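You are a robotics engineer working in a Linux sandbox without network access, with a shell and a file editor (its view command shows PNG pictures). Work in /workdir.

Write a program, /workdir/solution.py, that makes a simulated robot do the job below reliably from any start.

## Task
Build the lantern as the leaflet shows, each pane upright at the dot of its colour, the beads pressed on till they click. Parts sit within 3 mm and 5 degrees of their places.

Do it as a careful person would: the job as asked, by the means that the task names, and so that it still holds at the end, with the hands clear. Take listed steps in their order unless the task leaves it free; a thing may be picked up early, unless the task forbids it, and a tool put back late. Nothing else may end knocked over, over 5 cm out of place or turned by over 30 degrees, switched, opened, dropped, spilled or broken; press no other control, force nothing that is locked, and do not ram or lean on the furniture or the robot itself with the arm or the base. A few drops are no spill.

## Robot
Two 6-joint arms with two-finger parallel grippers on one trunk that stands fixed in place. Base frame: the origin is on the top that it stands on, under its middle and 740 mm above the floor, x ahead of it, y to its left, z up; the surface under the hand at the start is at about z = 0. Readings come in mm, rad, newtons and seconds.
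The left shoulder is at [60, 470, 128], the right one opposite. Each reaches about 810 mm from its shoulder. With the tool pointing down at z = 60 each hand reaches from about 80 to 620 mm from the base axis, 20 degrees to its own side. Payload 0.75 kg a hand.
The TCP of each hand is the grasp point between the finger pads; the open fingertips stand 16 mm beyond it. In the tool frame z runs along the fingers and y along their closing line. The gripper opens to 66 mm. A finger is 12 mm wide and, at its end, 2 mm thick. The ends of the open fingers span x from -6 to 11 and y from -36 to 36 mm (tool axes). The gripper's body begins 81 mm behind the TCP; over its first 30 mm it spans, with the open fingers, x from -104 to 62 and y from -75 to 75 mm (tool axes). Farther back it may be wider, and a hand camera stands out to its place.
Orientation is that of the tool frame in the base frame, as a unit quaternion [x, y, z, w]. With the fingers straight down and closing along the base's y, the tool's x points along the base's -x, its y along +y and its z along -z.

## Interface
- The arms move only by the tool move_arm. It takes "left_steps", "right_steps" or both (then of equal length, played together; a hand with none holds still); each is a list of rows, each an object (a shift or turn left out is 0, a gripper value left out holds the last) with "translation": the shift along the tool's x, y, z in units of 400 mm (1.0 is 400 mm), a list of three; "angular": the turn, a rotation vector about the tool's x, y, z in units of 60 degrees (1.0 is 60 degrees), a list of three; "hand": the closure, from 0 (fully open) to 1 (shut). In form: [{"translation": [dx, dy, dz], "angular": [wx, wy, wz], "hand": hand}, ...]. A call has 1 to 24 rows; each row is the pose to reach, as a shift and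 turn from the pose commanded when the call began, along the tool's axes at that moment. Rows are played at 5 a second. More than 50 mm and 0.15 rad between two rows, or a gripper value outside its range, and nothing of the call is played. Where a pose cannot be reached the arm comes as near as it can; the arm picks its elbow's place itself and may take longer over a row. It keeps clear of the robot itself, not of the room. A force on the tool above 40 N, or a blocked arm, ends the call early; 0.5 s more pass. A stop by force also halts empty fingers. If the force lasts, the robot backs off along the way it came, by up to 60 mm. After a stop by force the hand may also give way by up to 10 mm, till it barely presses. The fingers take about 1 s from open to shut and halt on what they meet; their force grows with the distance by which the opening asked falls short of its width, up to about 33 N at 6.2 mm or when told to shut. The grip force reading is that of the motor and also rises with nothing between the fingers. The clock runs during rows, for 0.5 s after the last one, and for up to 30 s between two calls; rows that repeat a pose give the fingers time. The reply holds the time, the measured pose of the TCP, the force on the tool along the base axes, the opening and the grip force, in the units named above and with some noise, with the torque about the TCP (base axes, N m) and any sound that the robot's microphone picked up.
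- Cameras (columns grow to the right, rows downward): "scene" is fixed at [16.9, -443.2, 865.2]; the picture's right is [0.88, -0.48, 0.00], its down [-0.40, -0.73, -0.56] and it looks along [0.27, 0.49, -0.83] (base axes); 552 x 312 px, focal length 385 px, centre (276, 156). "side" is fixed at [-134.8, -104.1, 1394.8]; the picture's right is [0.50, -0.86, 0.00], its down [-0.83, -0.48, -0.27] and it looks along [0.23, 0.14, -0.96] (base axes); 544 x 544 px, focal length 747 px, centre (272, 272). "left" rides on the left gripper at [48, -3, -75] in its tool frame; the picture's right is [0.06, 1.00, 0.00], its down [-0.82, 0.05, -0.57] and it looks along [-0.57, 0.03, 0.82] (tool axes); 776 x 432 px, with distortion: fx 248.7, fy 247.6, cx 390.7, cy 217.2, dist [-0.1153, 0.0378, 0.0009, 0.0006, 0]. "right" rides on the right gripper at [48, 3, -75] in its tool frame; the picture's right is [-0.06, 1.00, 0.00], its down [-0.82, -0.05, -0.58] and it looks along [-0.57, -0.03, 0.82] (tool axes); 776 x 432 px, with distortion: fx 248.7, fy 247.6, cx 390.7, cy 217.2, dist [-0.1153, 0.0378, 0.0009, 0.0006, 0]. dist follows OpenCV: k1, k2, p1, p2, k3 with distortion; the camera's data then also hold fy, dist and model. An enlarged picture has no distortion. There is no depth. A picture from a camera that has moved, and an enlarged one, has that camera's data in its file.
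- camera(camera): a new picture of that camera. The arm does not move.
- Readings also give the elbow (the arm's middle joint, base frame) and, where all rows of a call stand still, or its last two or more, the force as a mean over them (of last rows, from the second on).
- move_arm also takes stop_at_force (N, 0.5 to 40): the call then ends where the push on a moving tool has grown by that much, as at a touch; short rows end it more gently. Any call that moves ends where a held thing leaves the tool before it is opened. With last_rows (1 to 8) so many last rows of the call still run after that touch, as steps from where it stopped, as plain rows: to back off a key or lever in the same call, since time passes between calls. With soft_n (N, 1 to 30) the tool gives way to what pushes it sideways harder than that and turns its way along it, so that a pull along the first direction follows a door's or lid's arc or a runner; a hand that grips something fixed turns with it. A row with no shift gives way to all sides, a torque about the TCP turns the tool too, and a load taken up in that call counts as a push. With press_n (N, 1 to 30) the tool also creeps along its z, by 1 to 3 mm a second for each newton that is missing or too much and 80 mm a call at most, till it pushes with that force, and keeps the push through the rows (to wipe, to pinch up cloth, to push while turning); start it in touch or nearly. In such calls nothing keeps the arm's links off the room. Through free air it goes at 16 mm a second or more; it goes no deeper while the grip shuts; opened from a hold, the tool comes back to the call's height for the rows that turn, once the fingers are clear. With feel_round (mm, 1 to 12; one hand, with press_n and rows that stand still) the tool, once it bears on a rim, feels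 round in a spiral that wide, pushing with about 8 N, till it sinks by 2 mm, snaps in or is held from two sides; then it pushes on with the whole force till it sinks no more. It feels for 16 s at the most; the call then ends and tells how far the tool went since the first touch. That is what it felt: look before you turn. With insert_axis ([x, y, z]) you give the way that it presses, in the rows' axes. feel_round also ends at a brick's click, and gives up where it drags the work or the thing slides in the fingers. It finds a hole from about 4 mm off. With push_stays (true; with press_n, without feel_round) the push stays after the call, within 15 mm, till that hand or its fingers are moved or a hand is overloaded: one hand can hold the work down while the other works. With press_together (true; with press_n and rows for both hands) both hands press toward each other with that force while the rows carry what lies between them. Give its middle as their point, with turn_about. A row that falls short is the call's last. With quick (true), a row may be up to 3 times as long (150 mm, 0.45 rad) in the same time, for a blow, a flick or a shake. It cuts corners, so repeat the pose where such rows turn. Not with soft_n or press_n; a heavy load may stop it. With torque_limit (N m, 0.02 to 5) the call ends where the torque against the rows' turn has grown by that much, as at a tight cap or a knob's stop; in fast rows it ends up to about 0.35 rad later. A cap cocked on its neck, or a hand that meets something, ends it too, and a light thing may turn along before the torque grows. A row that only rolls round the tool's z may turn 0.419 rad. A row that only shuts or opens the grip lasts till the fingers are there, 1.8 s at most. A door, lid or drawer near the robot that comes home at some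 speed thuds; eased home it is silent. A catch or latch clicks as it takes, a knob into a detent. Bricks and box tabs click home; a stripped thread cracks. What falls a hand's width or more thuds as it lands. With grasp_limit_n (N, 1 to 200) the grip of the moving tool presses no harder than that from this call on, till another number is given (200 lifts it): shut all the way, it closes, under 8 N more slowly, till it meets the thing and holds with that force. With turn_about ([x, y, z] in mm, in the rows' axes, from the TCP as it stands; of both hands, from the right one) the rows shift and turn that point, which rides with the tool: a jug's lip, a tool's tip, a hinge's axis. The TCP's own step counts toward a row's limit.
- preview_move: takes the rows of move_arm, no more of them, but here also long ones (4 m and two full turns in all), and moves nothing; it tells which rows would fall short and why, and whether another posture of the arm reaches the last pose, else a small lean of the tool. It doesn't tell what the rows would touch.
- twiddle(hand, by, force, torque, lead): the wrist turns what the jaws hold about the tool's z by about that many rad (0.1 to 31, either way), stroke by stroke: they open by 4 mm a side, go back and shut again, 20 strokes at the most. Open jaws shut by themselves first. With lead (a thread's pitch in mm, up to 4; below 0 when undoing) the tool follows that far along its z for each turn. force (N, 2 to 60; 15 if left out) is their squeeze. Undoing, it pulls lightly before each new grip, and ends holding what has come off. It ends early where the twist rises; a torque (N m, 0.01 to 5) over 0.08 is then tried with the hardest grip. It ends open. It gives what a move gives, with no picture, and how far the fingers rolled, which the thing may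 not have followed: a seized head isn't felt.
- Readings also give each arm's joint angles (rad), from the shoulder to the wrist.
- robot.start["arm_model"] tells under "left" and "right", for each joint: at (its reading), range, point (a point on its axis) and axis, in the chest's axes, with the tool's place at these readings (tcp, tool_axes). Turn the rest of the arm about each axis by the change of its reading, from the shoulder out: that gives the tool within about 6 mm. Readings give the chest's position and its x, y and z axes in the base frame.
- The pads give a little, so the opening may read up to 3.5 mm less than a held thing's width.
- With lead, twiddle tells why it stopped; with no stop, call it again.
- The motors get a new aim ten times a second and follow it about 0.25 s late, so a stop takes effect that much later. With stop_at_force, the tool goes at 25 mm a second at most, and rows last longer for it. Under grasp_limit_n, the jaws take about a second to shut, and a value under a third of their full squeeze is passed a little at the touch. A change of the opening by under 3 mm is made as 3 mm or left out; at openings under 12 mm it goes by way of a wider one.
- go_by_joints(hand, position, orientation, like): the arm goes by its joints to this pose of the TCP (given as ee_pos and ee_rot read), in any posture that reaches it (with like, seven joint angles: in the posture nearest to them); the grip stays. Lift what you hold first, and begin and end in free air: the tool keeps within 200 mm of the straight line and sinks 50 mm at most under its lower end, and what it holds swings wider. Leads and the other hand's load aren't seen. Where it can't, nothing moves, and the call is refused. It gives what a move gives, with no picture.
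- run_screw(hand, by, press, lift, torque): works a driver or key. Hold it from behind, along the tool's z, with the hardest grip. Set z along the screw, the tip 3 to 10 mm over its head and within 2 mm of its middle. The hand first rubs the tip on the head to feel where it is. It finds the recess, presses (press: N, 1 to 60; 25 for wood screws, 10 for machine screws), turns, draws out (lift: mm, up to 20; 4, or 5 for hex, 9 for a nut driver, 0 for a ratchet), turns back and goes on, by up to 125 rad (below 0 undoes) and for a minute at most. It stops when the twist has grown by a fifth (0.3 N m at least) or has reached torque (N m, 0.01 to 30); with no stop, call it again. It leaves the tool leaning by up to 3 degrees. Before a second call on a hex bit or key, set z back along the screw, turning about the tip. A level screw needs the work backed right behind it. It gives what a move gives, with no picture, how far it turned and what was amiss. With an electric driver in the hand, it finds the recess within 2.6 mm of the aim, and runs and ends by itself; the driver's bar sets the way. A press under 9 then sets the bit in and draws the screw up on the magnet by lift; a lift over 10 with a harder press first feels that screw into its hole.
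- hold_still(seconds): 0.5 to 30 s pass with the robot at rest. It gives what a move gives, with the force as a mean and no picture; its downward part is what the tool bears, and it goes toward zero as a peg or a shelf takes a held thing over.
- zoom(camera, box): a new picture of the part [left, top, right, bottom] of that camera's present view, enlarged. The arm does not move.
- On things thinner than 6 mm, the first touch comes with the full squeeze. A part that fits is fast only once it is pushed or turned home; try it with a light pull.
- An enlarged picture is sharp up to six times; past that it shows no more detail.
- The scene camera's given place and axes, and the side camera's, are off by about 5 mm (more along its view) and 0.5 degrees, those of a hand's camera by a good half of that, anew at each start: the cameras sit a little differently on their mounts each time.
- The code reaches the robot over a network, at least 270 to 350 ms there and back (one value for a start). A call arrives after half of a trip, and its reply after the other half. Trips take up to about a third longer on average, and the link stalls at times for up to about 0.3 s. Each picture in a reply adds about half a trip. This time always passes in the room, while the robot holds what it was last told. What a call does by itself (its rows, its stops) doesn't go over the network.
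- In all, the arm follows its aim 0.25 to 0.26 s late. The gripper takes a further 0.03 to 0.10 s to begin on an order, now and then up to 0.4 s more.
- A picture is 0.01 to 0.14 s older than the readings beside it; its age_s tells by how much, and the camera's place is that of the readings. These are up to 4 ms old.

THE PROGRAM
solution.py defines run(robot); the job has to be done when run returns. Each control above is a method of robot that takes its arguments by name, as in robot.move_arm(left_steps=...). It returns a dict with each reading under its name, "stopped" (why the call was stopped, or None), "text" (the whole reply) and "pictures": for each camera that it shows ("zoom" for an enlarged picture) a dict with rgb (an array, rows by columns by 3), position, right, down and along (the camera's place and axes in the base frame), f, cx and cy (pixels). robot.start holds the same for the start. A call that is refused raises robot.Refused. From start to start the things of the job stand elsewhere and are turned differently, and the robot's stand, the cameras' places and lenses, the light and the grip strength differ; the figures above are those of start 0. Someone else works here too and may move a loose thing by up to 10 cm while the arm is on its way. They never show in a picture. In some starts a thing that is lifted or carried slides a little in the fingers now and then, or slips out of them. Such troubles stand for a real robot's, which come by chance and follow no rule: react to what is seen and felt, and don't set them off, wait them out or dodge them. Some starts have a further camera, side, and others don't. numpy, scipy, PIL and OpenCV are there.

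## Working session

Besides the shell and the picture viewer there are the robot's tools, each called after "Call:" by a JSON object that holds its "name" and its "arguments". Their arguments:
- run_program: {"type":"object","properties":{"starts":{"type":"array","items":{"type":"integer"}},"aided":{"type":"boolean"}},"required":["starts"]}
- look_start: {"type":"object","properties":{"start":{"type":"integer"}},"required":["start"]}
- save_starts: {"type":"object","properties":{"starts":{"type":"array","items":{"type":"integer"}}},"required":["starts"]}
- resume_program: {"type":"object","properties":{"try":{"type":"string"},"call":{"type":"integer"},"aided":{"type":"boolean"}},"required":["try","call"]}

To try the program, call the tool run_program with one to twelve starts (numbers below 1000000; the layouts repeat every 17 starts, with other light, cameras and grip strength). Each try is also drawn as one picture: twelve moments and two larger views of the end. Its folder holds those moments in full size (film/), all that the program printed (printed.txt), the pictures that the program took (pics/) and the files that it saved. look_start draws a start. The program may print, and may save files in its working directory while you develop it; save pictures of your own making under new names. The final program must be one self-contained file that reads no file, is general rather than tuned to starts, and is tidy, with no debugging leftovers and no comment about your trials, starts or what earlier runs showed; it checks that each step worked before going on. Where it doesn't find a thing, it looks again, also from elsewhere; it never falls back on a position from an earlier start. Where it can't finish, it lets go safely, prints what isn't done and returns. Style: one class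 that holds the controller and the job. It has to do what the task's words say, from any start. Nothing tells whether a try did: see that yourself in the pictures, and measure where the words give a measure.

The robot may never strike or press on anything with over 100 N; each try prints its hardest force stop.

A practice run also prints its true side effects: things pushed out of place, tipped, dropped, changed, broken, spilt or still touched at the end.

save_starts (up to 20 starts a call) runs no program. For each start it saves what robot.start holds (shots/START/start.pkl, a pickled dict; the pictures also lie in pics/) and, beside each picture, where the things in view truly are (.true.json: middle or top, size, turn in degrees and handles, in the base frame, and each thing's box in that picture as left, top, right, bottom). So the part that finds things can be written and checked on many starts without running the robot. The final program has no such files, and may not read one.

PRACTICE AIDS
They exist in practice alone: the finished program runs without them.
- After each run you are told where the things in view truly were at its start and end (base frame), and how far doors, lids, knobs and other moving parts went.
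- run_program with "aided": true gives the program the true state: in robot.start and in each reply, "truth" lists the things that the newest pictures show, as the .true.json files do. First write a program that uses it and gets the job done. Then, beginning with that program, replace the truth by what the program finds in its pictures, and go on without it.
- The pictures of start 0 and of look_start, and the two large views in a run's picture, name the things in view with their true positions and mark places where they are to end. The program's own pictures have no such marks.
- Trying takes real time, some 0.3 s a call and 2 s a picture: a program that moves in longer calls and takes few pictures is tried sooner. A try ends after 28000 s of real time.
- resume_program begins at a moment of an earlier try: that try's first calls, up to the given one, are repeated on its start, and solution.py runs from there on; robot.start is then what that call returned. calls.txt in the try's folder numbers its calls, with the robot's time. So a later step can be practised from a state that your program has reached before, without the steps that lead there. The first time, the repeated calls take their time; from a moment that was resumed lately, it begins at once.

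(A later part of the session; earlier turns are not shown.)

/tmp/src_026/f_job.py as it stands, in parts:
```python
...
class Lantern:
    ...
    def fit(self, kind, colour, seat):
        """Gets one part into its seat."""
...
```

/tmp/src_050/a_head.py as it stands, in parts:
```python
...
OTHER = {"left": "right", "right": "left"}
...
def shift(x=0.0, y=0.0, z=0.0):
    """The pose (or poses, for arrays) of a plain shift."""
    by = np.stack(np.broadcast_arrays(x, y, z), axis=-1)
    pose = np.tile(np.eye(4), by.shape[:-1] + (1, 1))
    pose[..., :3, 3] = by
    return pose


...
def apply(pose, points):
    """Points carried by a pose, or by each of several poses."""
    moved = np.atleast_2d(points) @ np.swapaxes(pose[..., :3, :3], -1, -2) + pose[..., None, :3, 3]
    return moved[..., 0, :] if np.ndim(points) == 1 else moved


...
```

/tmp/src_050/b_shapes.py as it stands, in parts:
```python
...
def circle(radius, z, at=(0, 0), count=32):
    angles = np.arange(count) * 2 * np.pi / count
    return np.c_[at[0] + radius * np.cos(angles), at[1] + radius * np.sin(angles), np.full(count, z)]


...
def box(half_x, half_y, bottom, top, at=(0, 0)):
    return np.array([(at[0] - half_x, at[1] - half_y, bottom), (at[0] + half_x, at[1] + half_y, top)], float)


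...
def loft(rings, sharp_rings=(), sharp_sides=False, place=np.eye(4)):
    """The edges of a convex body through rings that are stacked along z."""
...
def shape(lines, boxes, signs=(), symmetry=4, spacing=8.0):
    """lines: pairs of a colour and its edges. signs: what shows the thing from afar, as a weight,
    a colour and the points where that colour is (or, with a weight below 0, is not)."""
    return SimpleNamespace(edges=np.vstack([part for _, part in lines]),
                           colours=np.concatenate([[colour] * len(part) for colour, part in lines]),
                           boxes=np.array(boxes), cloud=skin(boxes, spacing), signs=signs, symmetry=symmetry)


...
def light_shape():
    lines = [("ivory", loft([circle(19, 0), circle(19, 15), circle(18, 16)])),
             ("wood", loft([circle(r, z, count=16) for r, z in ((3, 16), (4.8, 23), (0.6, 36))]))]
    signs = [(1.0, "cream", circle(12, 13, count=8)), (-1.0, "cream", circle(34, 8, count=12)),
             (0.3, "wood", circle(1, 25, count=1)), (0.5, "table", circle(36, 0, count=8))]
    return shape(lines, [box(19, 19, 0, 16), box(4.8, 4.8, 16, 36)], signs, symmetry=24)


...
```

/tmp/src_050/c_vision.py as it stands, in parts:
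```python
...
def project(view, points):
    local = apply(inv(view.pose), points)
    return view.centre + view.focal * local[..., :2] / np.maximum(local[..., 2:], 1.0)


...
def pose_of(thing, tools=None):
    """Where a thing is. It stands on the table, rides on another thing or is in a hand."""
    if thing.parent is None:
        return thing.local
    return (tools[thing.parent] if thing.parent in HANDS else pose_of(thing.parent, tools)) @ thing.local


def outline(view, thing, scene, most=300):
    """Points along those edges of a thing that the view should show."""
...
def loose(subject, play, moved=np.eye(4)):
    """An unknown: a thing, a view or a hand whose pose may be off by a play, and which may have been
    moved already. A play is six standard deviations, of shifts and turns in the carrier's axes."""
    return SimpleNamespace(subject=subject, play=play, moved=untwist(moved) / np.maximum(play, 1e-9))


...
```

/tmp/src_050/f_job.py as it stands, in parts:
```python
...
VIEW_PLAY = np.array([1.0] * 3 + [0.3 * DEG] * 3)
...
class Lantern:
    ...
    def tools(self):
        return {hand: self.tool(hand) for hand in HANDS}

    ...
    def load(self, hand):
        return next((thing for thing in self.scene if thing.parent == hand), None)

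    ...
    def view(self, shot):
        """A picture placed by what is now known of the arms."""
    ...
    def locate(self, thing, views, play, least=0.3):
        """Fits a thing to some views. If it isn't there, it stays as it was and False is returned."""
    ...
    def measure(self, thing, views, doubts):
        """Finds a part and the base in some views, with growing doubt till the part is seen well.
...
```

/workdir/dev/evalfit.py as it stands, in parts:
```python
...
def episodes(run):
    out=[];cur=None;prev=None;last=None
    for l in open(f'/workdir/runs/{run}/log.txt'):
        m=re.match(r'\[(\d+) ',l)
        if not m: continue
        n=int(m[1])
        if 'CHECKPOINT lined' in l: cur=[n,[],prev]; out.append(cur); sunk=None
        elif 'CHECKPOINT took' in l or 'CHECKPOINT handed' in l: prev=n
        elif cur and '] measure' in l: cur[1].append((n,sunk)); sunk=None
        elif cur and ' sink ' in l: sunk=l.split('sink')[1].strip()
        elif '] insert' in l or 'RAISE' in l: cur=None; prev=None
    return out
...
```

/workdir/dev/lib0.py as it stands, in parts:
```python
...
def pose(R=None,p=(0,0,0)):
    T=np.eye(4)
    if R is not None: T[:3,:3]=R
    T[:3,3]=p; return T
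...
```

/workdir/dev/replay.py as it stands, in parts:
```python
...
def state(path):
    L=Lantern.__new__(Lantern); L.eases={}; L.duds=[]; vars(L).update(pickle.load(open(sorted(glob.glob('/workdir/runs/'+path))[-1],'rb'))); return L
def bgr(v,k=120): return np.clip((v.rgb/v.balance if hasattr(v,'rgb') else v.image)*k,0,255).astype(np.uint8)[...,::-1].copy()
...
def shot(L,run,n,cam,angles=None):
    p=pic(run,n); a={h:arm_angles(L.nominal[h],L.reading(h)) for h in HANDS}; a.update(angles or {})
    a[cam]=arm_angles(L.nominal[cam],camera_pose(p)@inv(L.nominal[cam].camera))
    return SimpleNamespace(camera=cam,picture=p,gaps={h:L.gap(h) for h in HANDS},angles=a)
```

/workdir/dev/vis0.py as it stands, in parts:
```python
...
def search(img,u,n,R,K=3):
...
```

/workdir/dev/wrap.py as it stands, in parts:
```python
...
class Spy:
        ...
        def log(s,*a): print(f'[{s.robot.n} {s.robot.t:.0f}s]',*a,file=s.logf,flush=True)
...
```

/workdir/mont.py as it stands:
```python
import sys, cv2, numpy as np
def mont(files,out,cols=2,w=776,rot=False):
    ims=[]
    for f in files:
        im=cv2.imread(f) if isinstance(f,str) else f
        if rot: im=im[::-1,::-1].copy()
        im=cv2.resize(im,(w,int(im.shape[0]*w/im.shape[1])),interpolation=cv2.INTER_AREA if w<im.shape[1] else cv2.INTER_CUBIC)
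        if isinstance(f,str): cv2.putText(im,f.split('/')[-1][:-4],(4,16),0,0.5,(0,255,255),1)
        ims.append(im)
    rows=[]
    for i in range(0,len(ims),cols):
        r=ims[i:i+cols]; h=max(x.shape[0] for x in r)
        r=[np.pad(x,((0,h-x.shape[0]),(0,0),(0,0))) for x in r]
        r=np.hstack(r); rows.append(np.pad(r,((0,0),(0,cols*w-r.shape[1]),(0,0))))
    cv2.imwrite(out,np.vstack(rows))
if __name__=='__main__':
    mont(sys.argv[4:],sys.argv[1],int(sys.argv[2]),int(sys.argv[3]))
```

```bash
cd /workdir; dev/lb 050_start105 "^66 choose" "poise|CHECK|find|stock|follow" 105 | head -75
```

```text
66 choose light right at (464.0 -26.0 0|0 0 0) tilt 10
70 locate light True gain 0.67 (462.4 -25.8 2.1|0 0 0)
75 close_on gap 35.8 force 19.0 (-3.2 0 22.8|170.7 46.5 14.7)
86 measure True part (-1.2 0 0.7|0.2 -1.2 0) base (-0.3 0.2 0|0 0 -0.1) wr [0.4 -0. -0.1] S59 1:59/5:63
90 measure True part (-0.1 0.1 0.2|0 0 0) base (-0.1 0.3 0|0 0 0) wr [-0.1 0.1 -0.1] S72
97 sink 4.9 0 (0.8 0.7 9.1|0.2 -0.1 -0.2) F -1 3 12
98 sink 7.6 5 (0.3 0.6 8.9|0 0.1 0) F -4 -6 9
99 eased (-0.1 0.9 8.8|0.2 0.3 0) F -1 -1 10
102 measure True part (-0.1 0 -0.1|0 0 0) base (0 0.1 0|0 0 0.1) wr [0. -0.1 -0.2] S71
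108 sink 4.9 0 (1.1 -0.3 8.9|0 -0.3 0) F 0 2 14
109 sink 7.4 5 (0.9 -0.5 8.9|-0.2 -0.2 0) F -1 -4 11
110 eased (0 -0.5 8.7|-0.1 0 0.1) F -2 -6 5
113 measure True part (0 0 0|0 -0.1 0) base (-0.2 -0.2 0|0 0 0) wr [0. 0.1 -0. ] S73
118 sink 5.3 0 (0.7 0.8 9.3|0.3 -0.3 0.1) F -1 -1 16
119 sink 7.8 5 (0.7 0.8 9.3|0.3 -0.3 0.1) F -2 -5 17
120 eased (0.2 0.9 9.2|0.3 0 0.1) F -4 -7 9
123 measure True part (-0.1 0 0|0 0 0) base (0 0 0|0 0 0) wr [0.1 -0.1 -0.1] S76
127 sink 4.8 0 (1.3 0.3 8.9|-0.2 -0.4 0.1) F -2 -1 17
128 sink 7.5 5 (1.3 0.3 8.9|-0.2 -0.4 0.1) F -1 -4 17
129 eased (0.7 0.7 8.9|0 -0.1 0.1) F -4 -8 11
132 measure True part (0.9 -0.7 1.7|0.3 -10.5 -0.2) base (-0.1 0.2 0|0 0 0) wr [-0.1 -0.1 0.5] S76 0.25:5
137 NOTE move_arm stopped in row 8 (right hand): the force on the tool passed its limit at 40 N (the read
137 enter False
138 insert False
145 choose light right at (404.2 -102.4 0|0 0 120.0) tilt 0
148 locate light True gain 0.76 (404.0 -101.5 2.0|0 0 120.0)
152 close_on gap 36.0 force 19.7 (0.5 0 21.1|127.5 -126.9 0.1)
157 RAISE in travel RuntimeError("the left arm didn't get where it was sent")
163 measure True part (-0.9 -1.3 -0.1|0 -0.9 0) base (2.0 -2.0 0|0 0 -2.2) wr [-0.2 -0.2 -0. ] S76
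167 measure True part (0.4 0 -0.2|0 0.1 0) base (0.4 -0.2 0|0 0 0) wr [0.2 0.1 0.5] S81
170 sink 4.7 0 (1.4 -0.5 6.7|0 -0.5 -0.1) F 0 6 6
171 sink 5.2 5 (1.2 0.1 6.2|0.1 -0.5 0) F 0 -1 7
172 eased (0.6 0.3 6.5|0.1 -0.3 0) F 0 2 5
174 tipped [-0. 1.] (0.2 1.6 3.0|-0.2 -0.3 -0.2) F 3 16 2
175 sink -1.0 0 (0.2 -0.6 2.8|0.1 -0.4 -0.1) F 3 12 9
176 eased (0.2 -0.6 2.8|0.1 -0.4 -0.1) F 1 6 4
178 measure True part (-0.1 0 0.2|0 -0.1 0) base (0.1 0.3 0|0 0 0) wr [0.3 -0.2 -0. ] S79
178 enter True
179 sink -0.5 0 (-0.1 0.8 2.6|0.2 -0.3 0) F 2 10 9
180 sink 1.1 5 (-0.1 0.7 2.6|0.4 -0.3 -0.1) F -1 -4 7
181 sink 1.0 10 (0 0.8 2.6|0.4 -0.3 0) F 0 4 13
182 sink 1.0 15 (-0.1 0.7 2.4|0.3 -0.1 0.1) F -3 -8 17
183 eased (-0.6 0.2 2.5|0.1 0.2 0.1) F -4 -12 -2
184 sink -1.5 0 (-0.5 0.1 2.5|0.1 0.2 0.1) F -2 -6 5
185 eased (-0.5 0.1 2.5|0 0.2 0.1) F 0 0 3
187 insert True
189 measure True part (-0.6 -0.4 0.1|-0.1 -0.1 0) base (-0.6 -1.0 0|0 0 0.1) wr S83
189 check [-0.65 -0.38 0.14] 0.1 False
189 check True
189 choose post left at (389.3 9.7 0|0 0 75.3) tilt 10
196 locate post True gain 0.55 (388.7 10.1 -0.5|0 0 75.4)
199 close_on gap 23.2 force 33.3 (-11.5 0 76.1|-121.9 122.0 -10.7)
209 measure True part (-1.8 -1.2 -0.8|0.2 -0.4 -0.2) base (-0.1 0.1 0|0 0 0.1) wr [-0. -0.2 -0.2] S87
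212 measure True part (0 0 0|0 0 0) base (0 0 0|0 0 0) wr [0.1 -0. 0.1] S89
218 sink 104.1 0 (0.4 0.1 105.0|0.1 -0.2 0.2) F 1 0 3
219 sink 101.0 0 (0 -0.5 99.3|-0.2 0.2 0.3) F 1 0 4
220 sink 96.0 0 (0 -0.8 93.1|-0.2 0.3 0.4) F 1 -1 3
221 eased (0.1 -0.1 90.6|-0.1 0.2 0.4) F 1 0 4
223 measure True part (0 0 0|0 0 0) base (-0.1 -0.1 0|0 0 0) wr [-0. 0.1 0. ] S91
223 enter True
224 sink 78.6 0 (-0.3 -0.4 75.3|-0.1 0.3 0.3) F 0 -2 4
225 sink 63.3 0 (-0.3 -0.5 58.7|-0.1 0.3 0) F 1 -1 4
226 sink 46.7 0 (-0.4 -0.4 43.5|0 0.3 0) F 1 -1 4
227 sink 31.5 0 (-0.3 -0.3 29.6|0 0.2 0) F 1 -2 4
228 sink 17.6 0 (-0.1 -0.2 15.3|0.1 0.2 0) F 1 -2 5
229 sink 3.3 0 (-0.1 -0.3 1.9|0.1 0.1 0.1) F 2 -3 5
230 eased (-0.1 -0.1 0.5|0.2 0 0) F 1 -1 4
231 eased (-0.1 -0.1 0.3|0.2 0 0) F 1 -3 7
233 insert True
235 measure True part (-0.1 0.1 -0.2|0.1 -0.1 -0.1) base (0.1 -0.2 0|0 0 0) wr S91
235 check [-0.1 -0.07 -0.11] 0.1 False
235 check True
235 choose post left at (352.7 102.0 0|0 0 94.2) tilt 10
240 locate post True gain 0.71 (352.7 102.4 -0.1|0 0 95.5)
244 close_on gap 23.2 force 33.1 (-12.6 0 74.2|122.0 122.2 10.9)
```

```bash
cd /workdir; dev/lb 050_start102 "^88 choose" "poise|CHECK|find|stock|follow" 105 | head -48
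```

```text
88 choose light left at (192.6 304.2 0|0 0 0) tilt 0
92 locate light True gain 0.67 (191.2 304.3 2.5|0 0 0)
96 close_on gap 36.1 force 18.7 (-1.1 0 22.0|89.7 155.6 0)
105 measure True part (0.1 0.2 -0.4|-0.1 -2.0 0) base (-0.8 1.1 0|0 0 0.1) wr [2.6 -1.1 1. ] S66
109 measure True part (0 0 0|0 -0.1 0) base (-0.3 1.1 0|0 0 0.2) wr [0.2 0.3 -0. ] S75
114 sink 3.5 0 (1.3 0.1 4.8|0.2 0 -0.1) F 1 -2 5
115 sink 1.0 0 (1.3 0.1 4.8|0.2 0 -0.3) F 2 -5 10
116 sink 3.4 5 (1.3 0.1 4.8|0.1 -0.1 -0.3) F 2 -4 11
117 eased (1.3 0.1 4.9|0.1 -0.1 -0.3) F 0 2 3
119 tipped [-0.5 0.87] (1.5 0.7 4.7|0 -0.2 -0.2) F 5 -10 3
120 sink 0.7 0 (2.4 -1.0 4.7|0 -0.1 -0.3) F -5 7 7
121 eased (2.5 -1.0 4.8|0 -0.1 -0.3) F -2 4 4
124 measure True part (0.2 0 0.2|0 0.1 0) base (0 1.1 0|0 0 0) wr [0.1 -0.1 -0.7] S67
126 sink 4.4 0 (0.4 0 5.0|0.1 0.2 0) F 1 -2 4
127 sink 1.0 0 (0.9 0 4.0|0.2 0.1 -0.4) F 2 -4 8
128 sink 2.5 5 (0.9 0 3.9|0.2 0.1 -0.4) F 2 -4 12
129 eased (1.0 0.1 4.0|0.2 0.1 -0.4) F 5 -9 6
131 tipped [-0.5 0.87] (1.0 1.7 3.8|0.1 0.2 -0.1) F 6 -11 2
132 sink -0.2 0 (2.0 0 3.7|0.2 0.1 -0.2) F 2 -3 10
133 eased (2.0 -0.2 3.7|0.2 0.1 -0.2) F 2 -2 5
136 measure True part (0 0 0|0 0 0) base (0.1 0.9 0|0 0 0) wr [-0.1 0.2 0.1] S65
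139 sink 3.5 0 (0.1 -0.5 4.4|-0.1 -0.1 0.3) F 0 -1 4
140 sink 1.0 0 (0.1 -0.6 4.2|-0.1 -0.1 0.3) F 2 -2 8
141 sink 2.7 5 (0.1 -0.6 4.1|-0.1 -0.1 0.2) F 2 -3 12
142 eased (0.1 -0.6 4.2|-0.1 0 0.1) F -2 4 4
144 tipped [-0.5 0.87] (0.5 1.7 4.0|0.1 -0.3 -0.3) F 6 -10 2
145 sink 0 0 (1.4 0 3.9|0.4 0.1 -0.3) F -1 2 8
146 eased (1.3 -0.1 4.0|0.4 0.1 -0.3) F -2 3 3
149 measure True part (-0.1 0 0.1|0 0 0) base (-0.1 0.4 0|0 0 0) wr [0. 0.5 -0.2] S80
151 sink 4.1 0 (0.4 -0.6 4.1|0.2 0.2 -0.2) F 2 -2 4
152 sink 1.0 0 (0.4 -0.7 3.8|0.2 0.2 -0.2) F 2 -3 10
153 sink 2.4 5 (0.4 -0.7 3.7|0.2 0.2 -0.2) F 3 -4 11
154 eased (0.4 -0.7 3.8|0.2 0 -0.3) F 0 0 4
156 tipped [-0.5 0.87] (0.5 -0.2 3.5|-0.5 -0.2 -0.2) F 5 -9 4
157 sink -0.5 0 (1.4 -1.9 3.4|-0.1 0.1 -0.2) F -1 1 11
158 eased (1.4 -1.9 3.4|-0.1 0.1 -0.3) F -3 5 5
161 measure True part (0.1 0 -0.2|0 0 0) base (0.3 0.3 0|0 0 0) wr [-0.1 -0.5 0.2] S67
165 sink 3.2 0 (0.3 -0.3 4.5|-0.1 0 0) F 1 -2 3
166 sink 1.0 0 (0.2 -0.3 4.3|-0.2 0.1 -0.4) F 2 -3 7
167 sink 2.8 5 (0.3 -0.3 4.2|-0.1 0 -0.4) F 2 -2 10
168 eased (0.2 -0.4 4.2|-0.1 0 -0.4) F 0 0 3
170 tipped [-0.5 0.87] (0.7 2.8 4.0|0.3 -0.2 -0.3) F 6 -12 0
171 sink 0 0 (1.5 0.9 3.8|0.4 -0.1 -0.3) F 3 -7 8
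172 eased (1.6 0.9 3.9|0.5 0 -0.2) F 2 -4 3
175 measure True part (0 0 -0.1|0 0 0) base (0.6 0.8 0|0 0 -0.1) wr [0. -0.4 0.1] S66
177 sink 4.2 0 (0.5 -0.8 4.7|0.1 -0.2 -0.1) F 3 -3 3
178 sink 1.0 0 (0.5 -0.8 4.5|0.1 -0.2 -0.1) F 4 -4 9
179 sink 3.1 5 (0.5 -0.8 4.4|0.1 -0.2 -0.1) F 2 -3 10
```

```bash
cd /workdir; python3 - <<'E'
import re,glob,collections,numpy as np
Z=collections.defaultdict(list); F=[]
for f in sorted(glob.glob('/workdir/runs/0[45]*_start*/log.txt')):
    run=f.split('/')[-2]; t=open(f).read()
    for m in re.finditer(r'locate (\w+) True gain [\d.]+ .*?\(([-\d.]+) ([-\d.]+) ([-\d.]+)\|',t):
        Z[m.group(1)].append(float(m.group(4)))
    if run[:3] in('048','049','050'):
        part=t.split('choose post')[0]
        z=re.findall(r'locate light True gain [\d.]+ .*?\([-\d.]+ [-\d.]+ ([-\d.]+)\|',part)
        e=re.findall(r'eased \([-\d.]+ [-\d.]+ ([-\d.]+)\|',part); c=re.findall(r'check \[(.*?)\]',part)
        if z and e: print(run,z,'final',e[-1],'n',part.count('tipped'),'check',c[-1:] and c[-1].split()[-1], re.findall(r'gap ([\d.]+)',part)[-1])
for k,v in Z.items(): print(k,len(v),np.percentile(v,[5,25,50,75,95]).round(1))
E
grep -n "def light_shape" -A12 src/b_shapes.py; grep -n "def base_shape" -A22 src/b_shapes.py
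```

```text
050_start100 ['2.1'] final 0.9 n 1 check 1.04 36.1
050_start101 ['2.3'] final 0.5 n 1 check 0.94 35.8
050_start102 ['2.5', '1.6', '-0.2'] final 2.4 n 29 check 1.05 36.1
050_start103 ['1.4'] final 1.5 n 1 check 0.95 36.0
050_start104 ['2.0'] final -0.0 n 1 check 0.85 35.9
050_start105 ['2.1', '2.0'] final 2.5 n 1 check 0.14 36.0
050_start106 ['1.4'] final 1.1 n 1 check 1.07 8.0
050_start107 ['1.1'] final 1.6 n 1 check 0.95 36.1
050_start108 ['1.5'] final 0.6 n 1 check 1.19 36.1
050_start97 ['2.6'] final 0.6 n 1 check 0.85 36.0
050_start98 ['2.1'] final 2.6 n 1 check 1.17 5.9
050_start99 ['2.2'] final 1.4 n 1 check 0.72 36.0
bead 101 [-1.4 -1.  -0.7 -0.3  0.3]
light 53 [0.6 1.5 2.  2.2 2.8]
post 93 [-1.4 -1.  -0.4 -0.1  0.4]
block 91 [-1.4 -0.6  0.1  0.8  1.6]
pane 186 [ 6.   6.  33.3 46.8 71.2]
roof 23 [-0.2  0.4  0.9  1.2  2.1]
151:def light_shape():
152-    lines = [("ivory", loft([circle(19, 0), circle(19, 15), circle(18, 16)])),
153-             ("wood", loft([circle(r, z, count=16) for r, z in ((3, 16), (4.8, 23), (0.6, 36))]))]
154-    signs = [(1.0, "cream", circle(12, 13, count=8)), (-1.0, "cream", circle(34, 8, count=12)),
155-             (0.3, "wood", circle(1, 25, count=1)), (0.5, "table", circle(36, 0, count=8))]
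156-    return shape(lines, [box(19, 19, 0, 16), box(4.8, 4.8, 16, 36)], signs, symmetry=24)
157-
158-
159-@functools.cache
160-def bead_shape():
161-    lines = [("amber", loft([circle(r, z) for r, z in ((7, 0.3), (8.7, 3.3), (8.7, 14), (7.1, 17.6))], (3,)))]
162-    signs = [(1.0, "orange", circle(3, 9, count=4)), (-1.0, "orange", circle(20, 9, count=12)),
163-             (0.4, "table", circle(22, 0, count=8))]
104:def base_shape():
105-    lines, boxes = [("white", slab(62, 62, DECK, 3.0))], [box(62, 62, 0, DECK), box(22, 22, DECK, DECK + 2.5)]
106-    for at in np.array(CORNERS) * PITCH:
107-        rod = loft([oblong(half, half, z, at) for half, z in ((4, DECK), (4, 112), (2.7, 116))], (0,), True)
108-        tip = loft([circle(r, z, at, 16) for r, z in ((2.7, 116), (3, 121), (3, 123), (2, ROD_TIP))])
109-        lines += [("wood", rod), ("wood", tip)]
110-        boxes.append(box(4, 4, DECK, ROD_TIP, at))
111-    dots = circle(DOT_OUT, DECK, count=4)
112-    lines += [("dot", mark(circle(6, DECK, at, 24), filled=True)) for at in dots]
113-    signs = [(1.0, "white", oblong(56, 56, DECK, corner=12)), (-1.0, "white", oblong(80, 80, 10, corner=20)),
114-             (1.0, "dot", dots), (-1.0, "dot", circle(32, DECK, count=8)),
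115-             (1.0, "wood", np.vstack([oblong(PITCH, PITCH, z) for z in (45, 100)]))]
116-    return shape(lines, boxes, signs)
117-
118-
119-@functools.cache
120-def post_shape():
121-    lines = [loft([oblong(12, 12, 0), oblong(12, 12, 90)], (0, 1), True)]
122-    sides, groove = turn(Z, np.arange(4) * QUARTER), np.array([(12, 2, 0), (12, 2, 90), (12, -2, 90), (12, -2, 0)])
123-    for z, face in ((0, -1), (90, 1)):
124-        lines.append(mark(oblong(4.3, 4.3, z), (0, 0, face)))
125-        lines += [mark(apply(side, oblong(2.5, 2, z, (9.5, 0))), (0, 0, face))[:3] for side in sides]
126-    lines += [mark(apply(side, groove), side[:3, 0])[::2] for side in sides]
```

```bash
cd /workdir; python3 mont.py m1.png 3 620 runs/050_start102/v00[2-7]_* runs/050_start104/v001_* runs/050_start104/v00[5-6]_* && echo ok
```

```text
ok
```

View /workdir/m1.png

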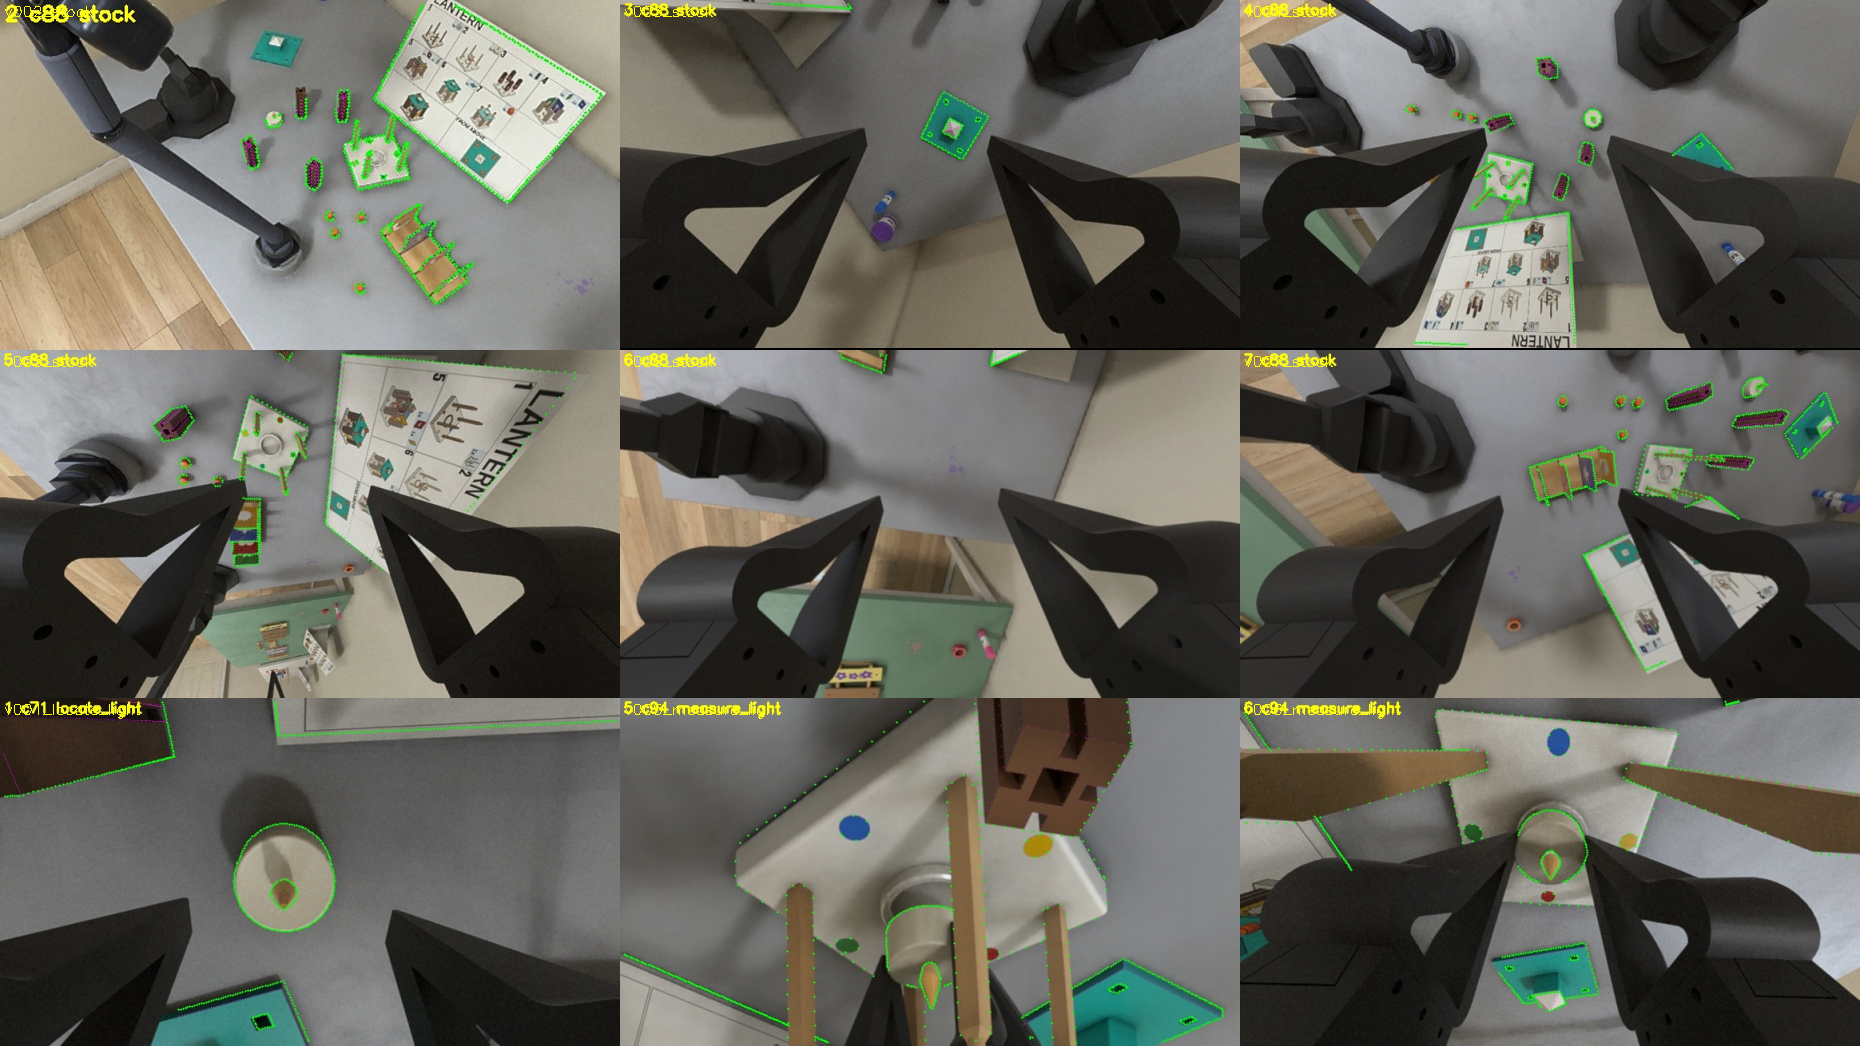

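```bash
cd /workdir; cat > /tmp/lm.py <<'E'
import sys; sys.path[:0]=['/workdir/dev']
from replay import *
ims=[]
for s in (97,99,100,101,103,104,107,108):
    run=f'050_start{s}'; ck=sorted(glob.glob(f'/workdir/runs/{run}/ck_*lined*'))[0]; L=state(ck.split('runs/')[1])
    z=[int(l.split()[0]) for l in open(f'/workdir/runs/{run}/calls.txt') if l.strip().endswith('zoom')]; z=[n for n in z if n<=L.calls][-3:]
    hand=L.lined[0]; t=L.load(hand)
    v=L.view(shot(L,run,z[1],OTHER[hand]))
    fit([v],loose(v,VIEW_PLAY*2),L.scene,(1,),[t])
    c=project(v,apply(pose_of(t,v.tools),np.array([[0,0,16.]])))[0]; k=v.focal/np.linalg.norm(pose_of(t,v.tools)[:3,3]-v.pose[:3,3]); f=8.5/k
    A=np.array([[f,0,230-f*(c[0]-.5)],[0,f,230-f*(c[1]-.5)]])
    im=cv2.warpAffine(bgr(v,150),A,(460,460),flags=cv2.INTER_CUBIC)
    l=outline(v,t,L.scene,300)
    for p in l.pixels[::2]: q=(p-c)*f+230; cv2.circle(im,(int(round(q[0])),int(round(q[1]))),1,(0,0,255),-1)
    ims.append(im)
cv2.imwrite('/workdir/m1.png',np.vstack([np.hstack(ims[:4]),np.hstack(ims[4:])]))
E
python3 /tmp/lm.py && echo ok
```

```text
ok
```

View /workdir/m1.png

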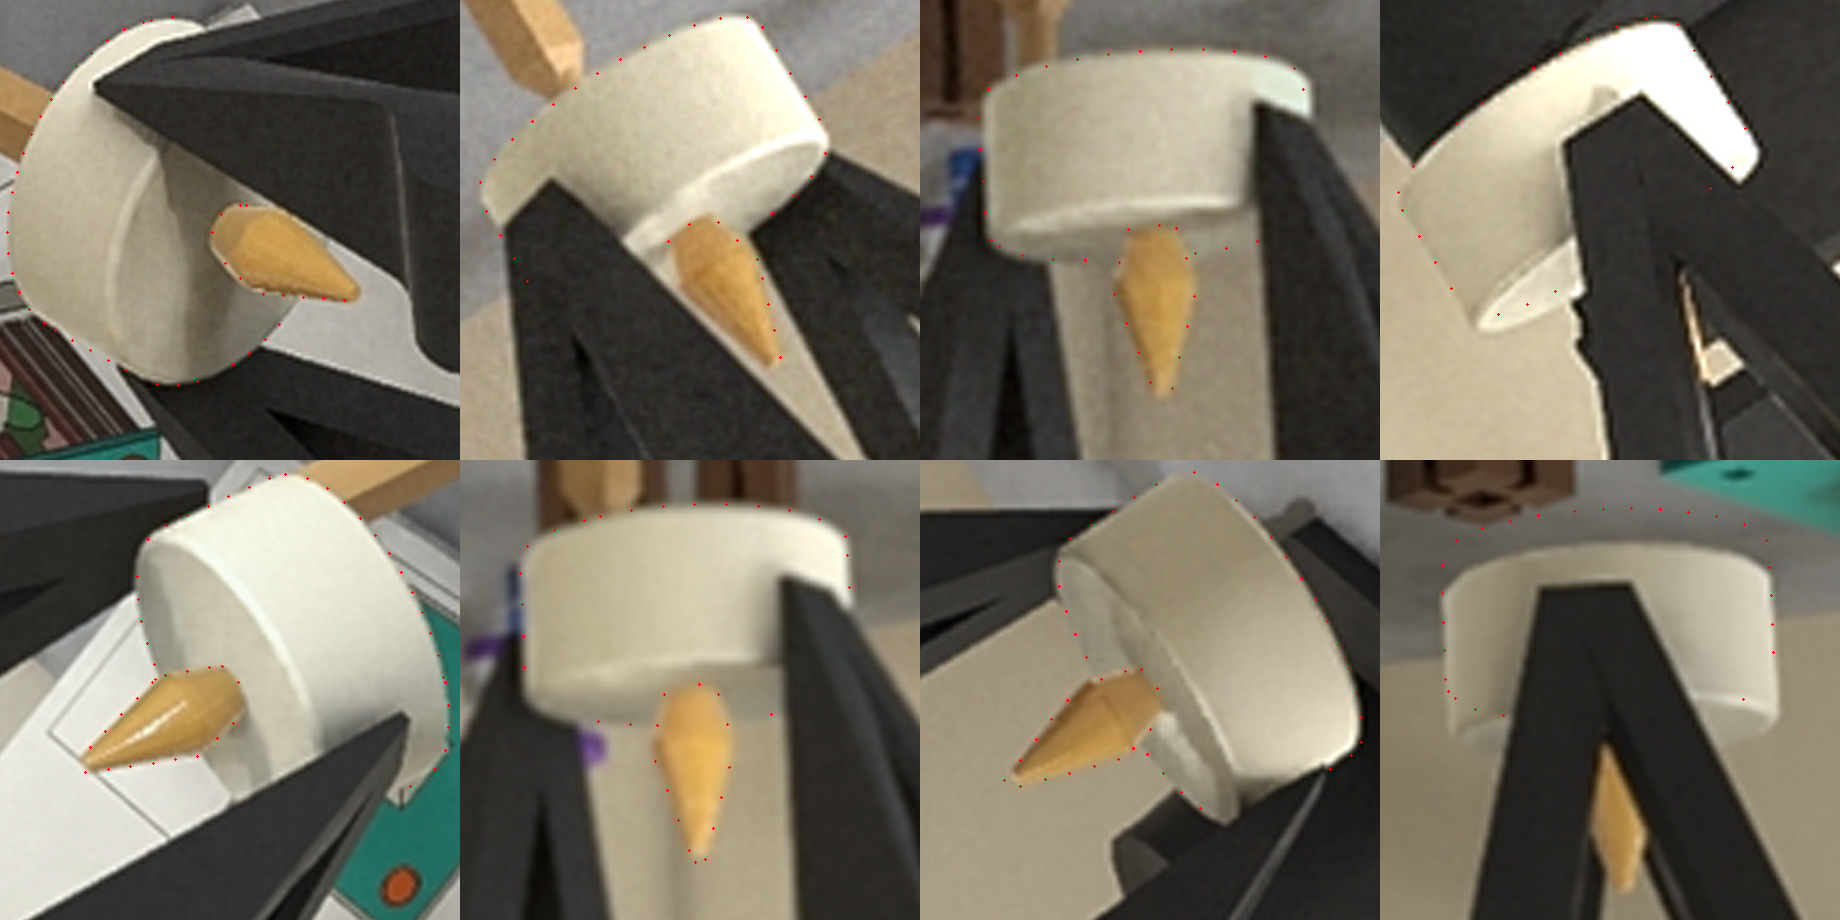

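```bash
cd /workdir; grep -n "def circle" -A4 src/b_shapes.py; cat > /tmp/lm2.py <<'E'
import sys,re; sys.path[:0]=['/workdir/dev']
from replay import *
import copy
def model(r,ch):
    lines = [("ivory", loft([circle(r-ch, 0), circle(r, ch+1e-3), circle(r, 15), circle(r-1, 16)][0 if ch else 1:])),
             ("wood", loft([circle(r, z, count=16) for r, z in ((3, 16), (4.8, 23), (0.6, 36))]))]
    return shape(lines, [box(19, 19, 0, 16), box(4.8, 4.8, 16, 36)], light_shape().signs, symmetry=24)
V=[(19,0),(19.3,0),(19.3,0.6),(19.5,0.8)]; out=[]
for s in range(97,109):
    run=f'050_start{s}'; log=open(f'/workdir/runs/{run}/log.txt').read()
    n=int(re.search(r'\[(\d+) \d+s\] locate light True',log).group(1))
    cks=[c for c in sorted(glob.glob(f'/workdir/runs/{run}/ck_*')) if int(c.split('ck_')[1][:4])<n]
    row=[]
    L=state(cks[-1].split('runs/')[1]); hand=re.findall(r'choose light (\w+)',log[:log.index('locate light True')])[-1]
    t=[t for t in L.scene if t.kind=='light'][0]; P=t.local; sh=shot(L,run,n,hand); sh.gaps[hand]=54
    for v in V:
        t.shape=model(*v); t.local=P
        L.locate(t,[L.view(sh)],np.array([3,3,.6,0,0,0])); row.append(t.local[2,3])
    L=state(sorted(glob.glob(f'/workdir/runs/{run}/ck_*lined*'))[0].split('runs/')[1])
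    z=[int(l.split()[0]) for l in open(f'/workdir/runs/{run}/calls.txt') if l.strip().endswith('zoom')]; z=[k for k in z if k<=L.calls][-3:]
    hand=L.lined[0]; t=L.load(hand); h0=pose_of(t,L.tools())[2,3]; sc=[x.local for x in L.scene]; off=L.arms[hand].offsets.copy(); g=t.gripped
    for v,dz in zip(V,row[:4]):
        for x,p in zip(L.scene,sc): x.local=p
        L.arms[hand].offsets=off.copy(); t.shape=model(*v)
        t.gripped=t.local=t.local@shift(z=dz-row[0])
        views=[L.view(shot(L,run,k,c)) for k,c in zip(z,(OTHER[hand],OTHER[hand],hand))]
        L.measure(t,views,(1,)); row.append(pose_of(t,L.tools())[2,3]-h0)
    print(s,np.array(row)); out.append(row)
print(np.mean(out,axis=0))
E
OMP_NUM_THREADS=1 python3 /tmp/lm2.py
```

```text
35:def circle(radius, z, at=(0, 0), count=32):
36-    angles = np.arange(count) * 2 * np.pi / count
37-    return np.c_[at[0] + radius * np.cos(angles), at[1] + radius * np.sin(angles), np.full(count, z)]
38-
39-
97 [ 2.56  0.83  1.1  -0.19 -0.17 -0.58 -0.75 -1.23]
98 [2.2  1.98 2.24 1.57 0.44 0.46 0.22 0.04]
99 [ 2.16  1.16  1.28  0.49 -0.22 -0.19 -0.23 -0.21]
100 [ 2.15  0.79  1.24  0.39  0.   -0.06 -0.35 -0.66]
101 [ 2.23  1.2   1.41  0.46 -0.11 -0.38 -0.47 -0.84]
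102 [ 2.49  1.33  1.5   0.26 -0.17  0.22 -0.26 -0.49]
103 [ 1.44 -0.13  0.19 -0.79 -0.01 -0.17 -0.27 -0.43]
104 [ 2.13  0.82  1.02  0.41  0.57  0.21  0.04 -0.21]
105 [ 2.11  0.86  1.   -0.44  0.7   0.52  0.42  0.19]
106 [ 1.48  0.46  0.44 -0.65  0.06 -0.09 -0.27 -0.58]
107 [ 1.86  1.35  1.5   0.7   0.38  0.24  0.13 -0.01]
108 [ 1.48  0.19  0.49 -0.03 -0.08 -1.11 -0.31 -0.54]
[ 2.02  0.9   1.12  0.18  0.11 -0.08 -0.17 -0.41]
```

```bash
cd /workdir/runs/050_start102; python3 ../../mont.py /workdir/m1.png 3 620 v01[3-8]_* && echo ok
```

```text
ok
```

View /workdir/m1.png

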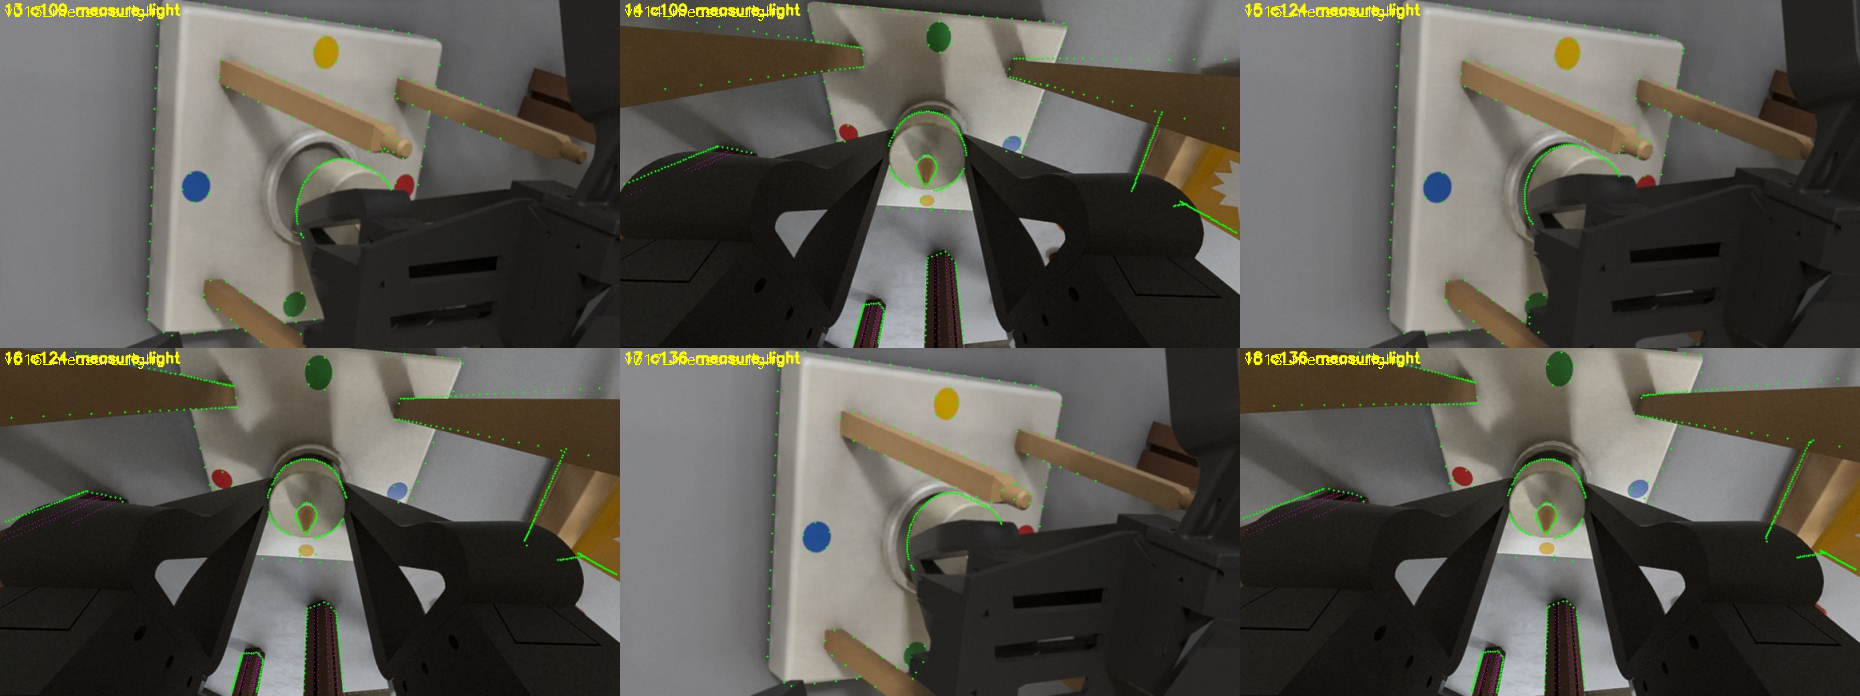

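```bash
cd /workdir; dev/lg 050_start102 "calibrate|follow_base|find_base|measure" 230 | head -14; python3 dev/evalfar.py 050_start102 2>&1 | tail -5; cd runs/050_start102; python3 ../../mont.py /workdir/m1.png 3 620 v01[0-2]_* && echo ok
```

```text
21 find_base (321.1 47.4 0|0 0 67.2)
68 calibrate True (315.0 51.4 0|0 0 66.8) {'green': 3, 'blue': 2, 'red': 0, 'yellow': 1} [0.79 0.39 0.64 0.51 0.65 0.55 0.24 0.25 0.2 0.11 0.49 0.17]
88 follow_base (315.8 52.2 0|0 0 66.9)
105 measure True part (0.1 0.2 -0.4|-0.1 -2.0 0) base (-0.8 1.1 0|0 0 0.1) wr [2.6 -1.1 1. ] S66 ba75/579 li66/289 []
109 measure True part (0 0 0|0 -0.1 0) base (-0.3 1.1 0|0 0 0.2) wr [0.2 0.3 -0. ] S75 ba49/430 li75/181 []
124 measure True part (0.2 0 0.2|0 0.1 0) base (0 1.1 0|0 0 0) wr [0.1 -0.1 -0.7] S67 ba47/288 li67/183 []
136 measure True part (0 0 0|0 0 0) base (0.1 0.9 0|0 0 0) wr [-0.1 0.2 0.1] S65 ba49/338 li65/179 []
149 measure True part (-0.1 0 0.1|0 0 0) base (-0.1 0.4 0|0 0 0) wr [0. 0.5 -0.2] S80 ba45/293 li80/180 []
161 measure True part (0.1 0 -0.2|0 0 0) base (0.3 0.3 0|0 0 0) wr [-0.1 -0.5 0.2] S67 ba45/337 li67/186 []
175 measure True part (0 0 -0.1|0 0 0) base (0.6 0.8 0|0 0 -0.1) wr [0. -0.4 0.1] S66 ba48/335 li66/183 []
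187 measure True part (0 0 0|0 0 0) base (0.4 0.3 0|0 0 0) wr [0.1 0.3 0.1] S64 0.25:64/1:69/5:0 ba47/333 li64/178 []
205 measure True part (-0.2 0 0.1|0 -0.5 0) base (0.8 -0.6 0|0 0 -0.1) wr [-0.7 -0.3 0.4] S72 ba69/603 li72/301 []
209 measure True part (0.1 0 0.1|0 0.1 0) base (0.1 0.8 0|0 0 0.1) wr [0.7 0.9 -0.3] S76 ba44/301 li76/184 []
222 measure True part (0.2 0 0|0 0 0) base (0.1 0.7 0|0 0 0) wr [0. -0.3 -0.2] S67 ba46/337 li67/185 []
   r [ 0.6  1.6 -1.1  0.4  1.6  1.7] gain 0.71 mean [ 0.  -0.1] max 0.7 (0.8 0.4 1.2|0.1 -0.1 -0.1)
   l [-0.6  1.4 -1.2 -0.5  1.5 -1.8] gain 0.70 mean [ 0.2 -0. ] max 1.5 (0.0 1.6 -1.4|0.2 -0.0 0.0)
   l [-1.9  1.7 -1.4  0.9  1.7  1.5] gain 0.66 mean [-1.3 -5.7] max 11.7 (2.3 1.5 1.4|0.2 -0.6 -0.7)
   r [ 0.8  1.2 -0.9  0.5  1.5  2. ] gain 0.74 mean [-0.1  0.3] max 1.8 (1.5 -1.7 -0.7|-0.2 -0.1 -0.3)
   r [ 0.6  2.1 -2.1  1.3  0.8  0.1] gain 0.57 mean [1.7 0.8] max 2.6 (-1.6 2.8 0.7|0.3 -0.1 0.3)
ok
```

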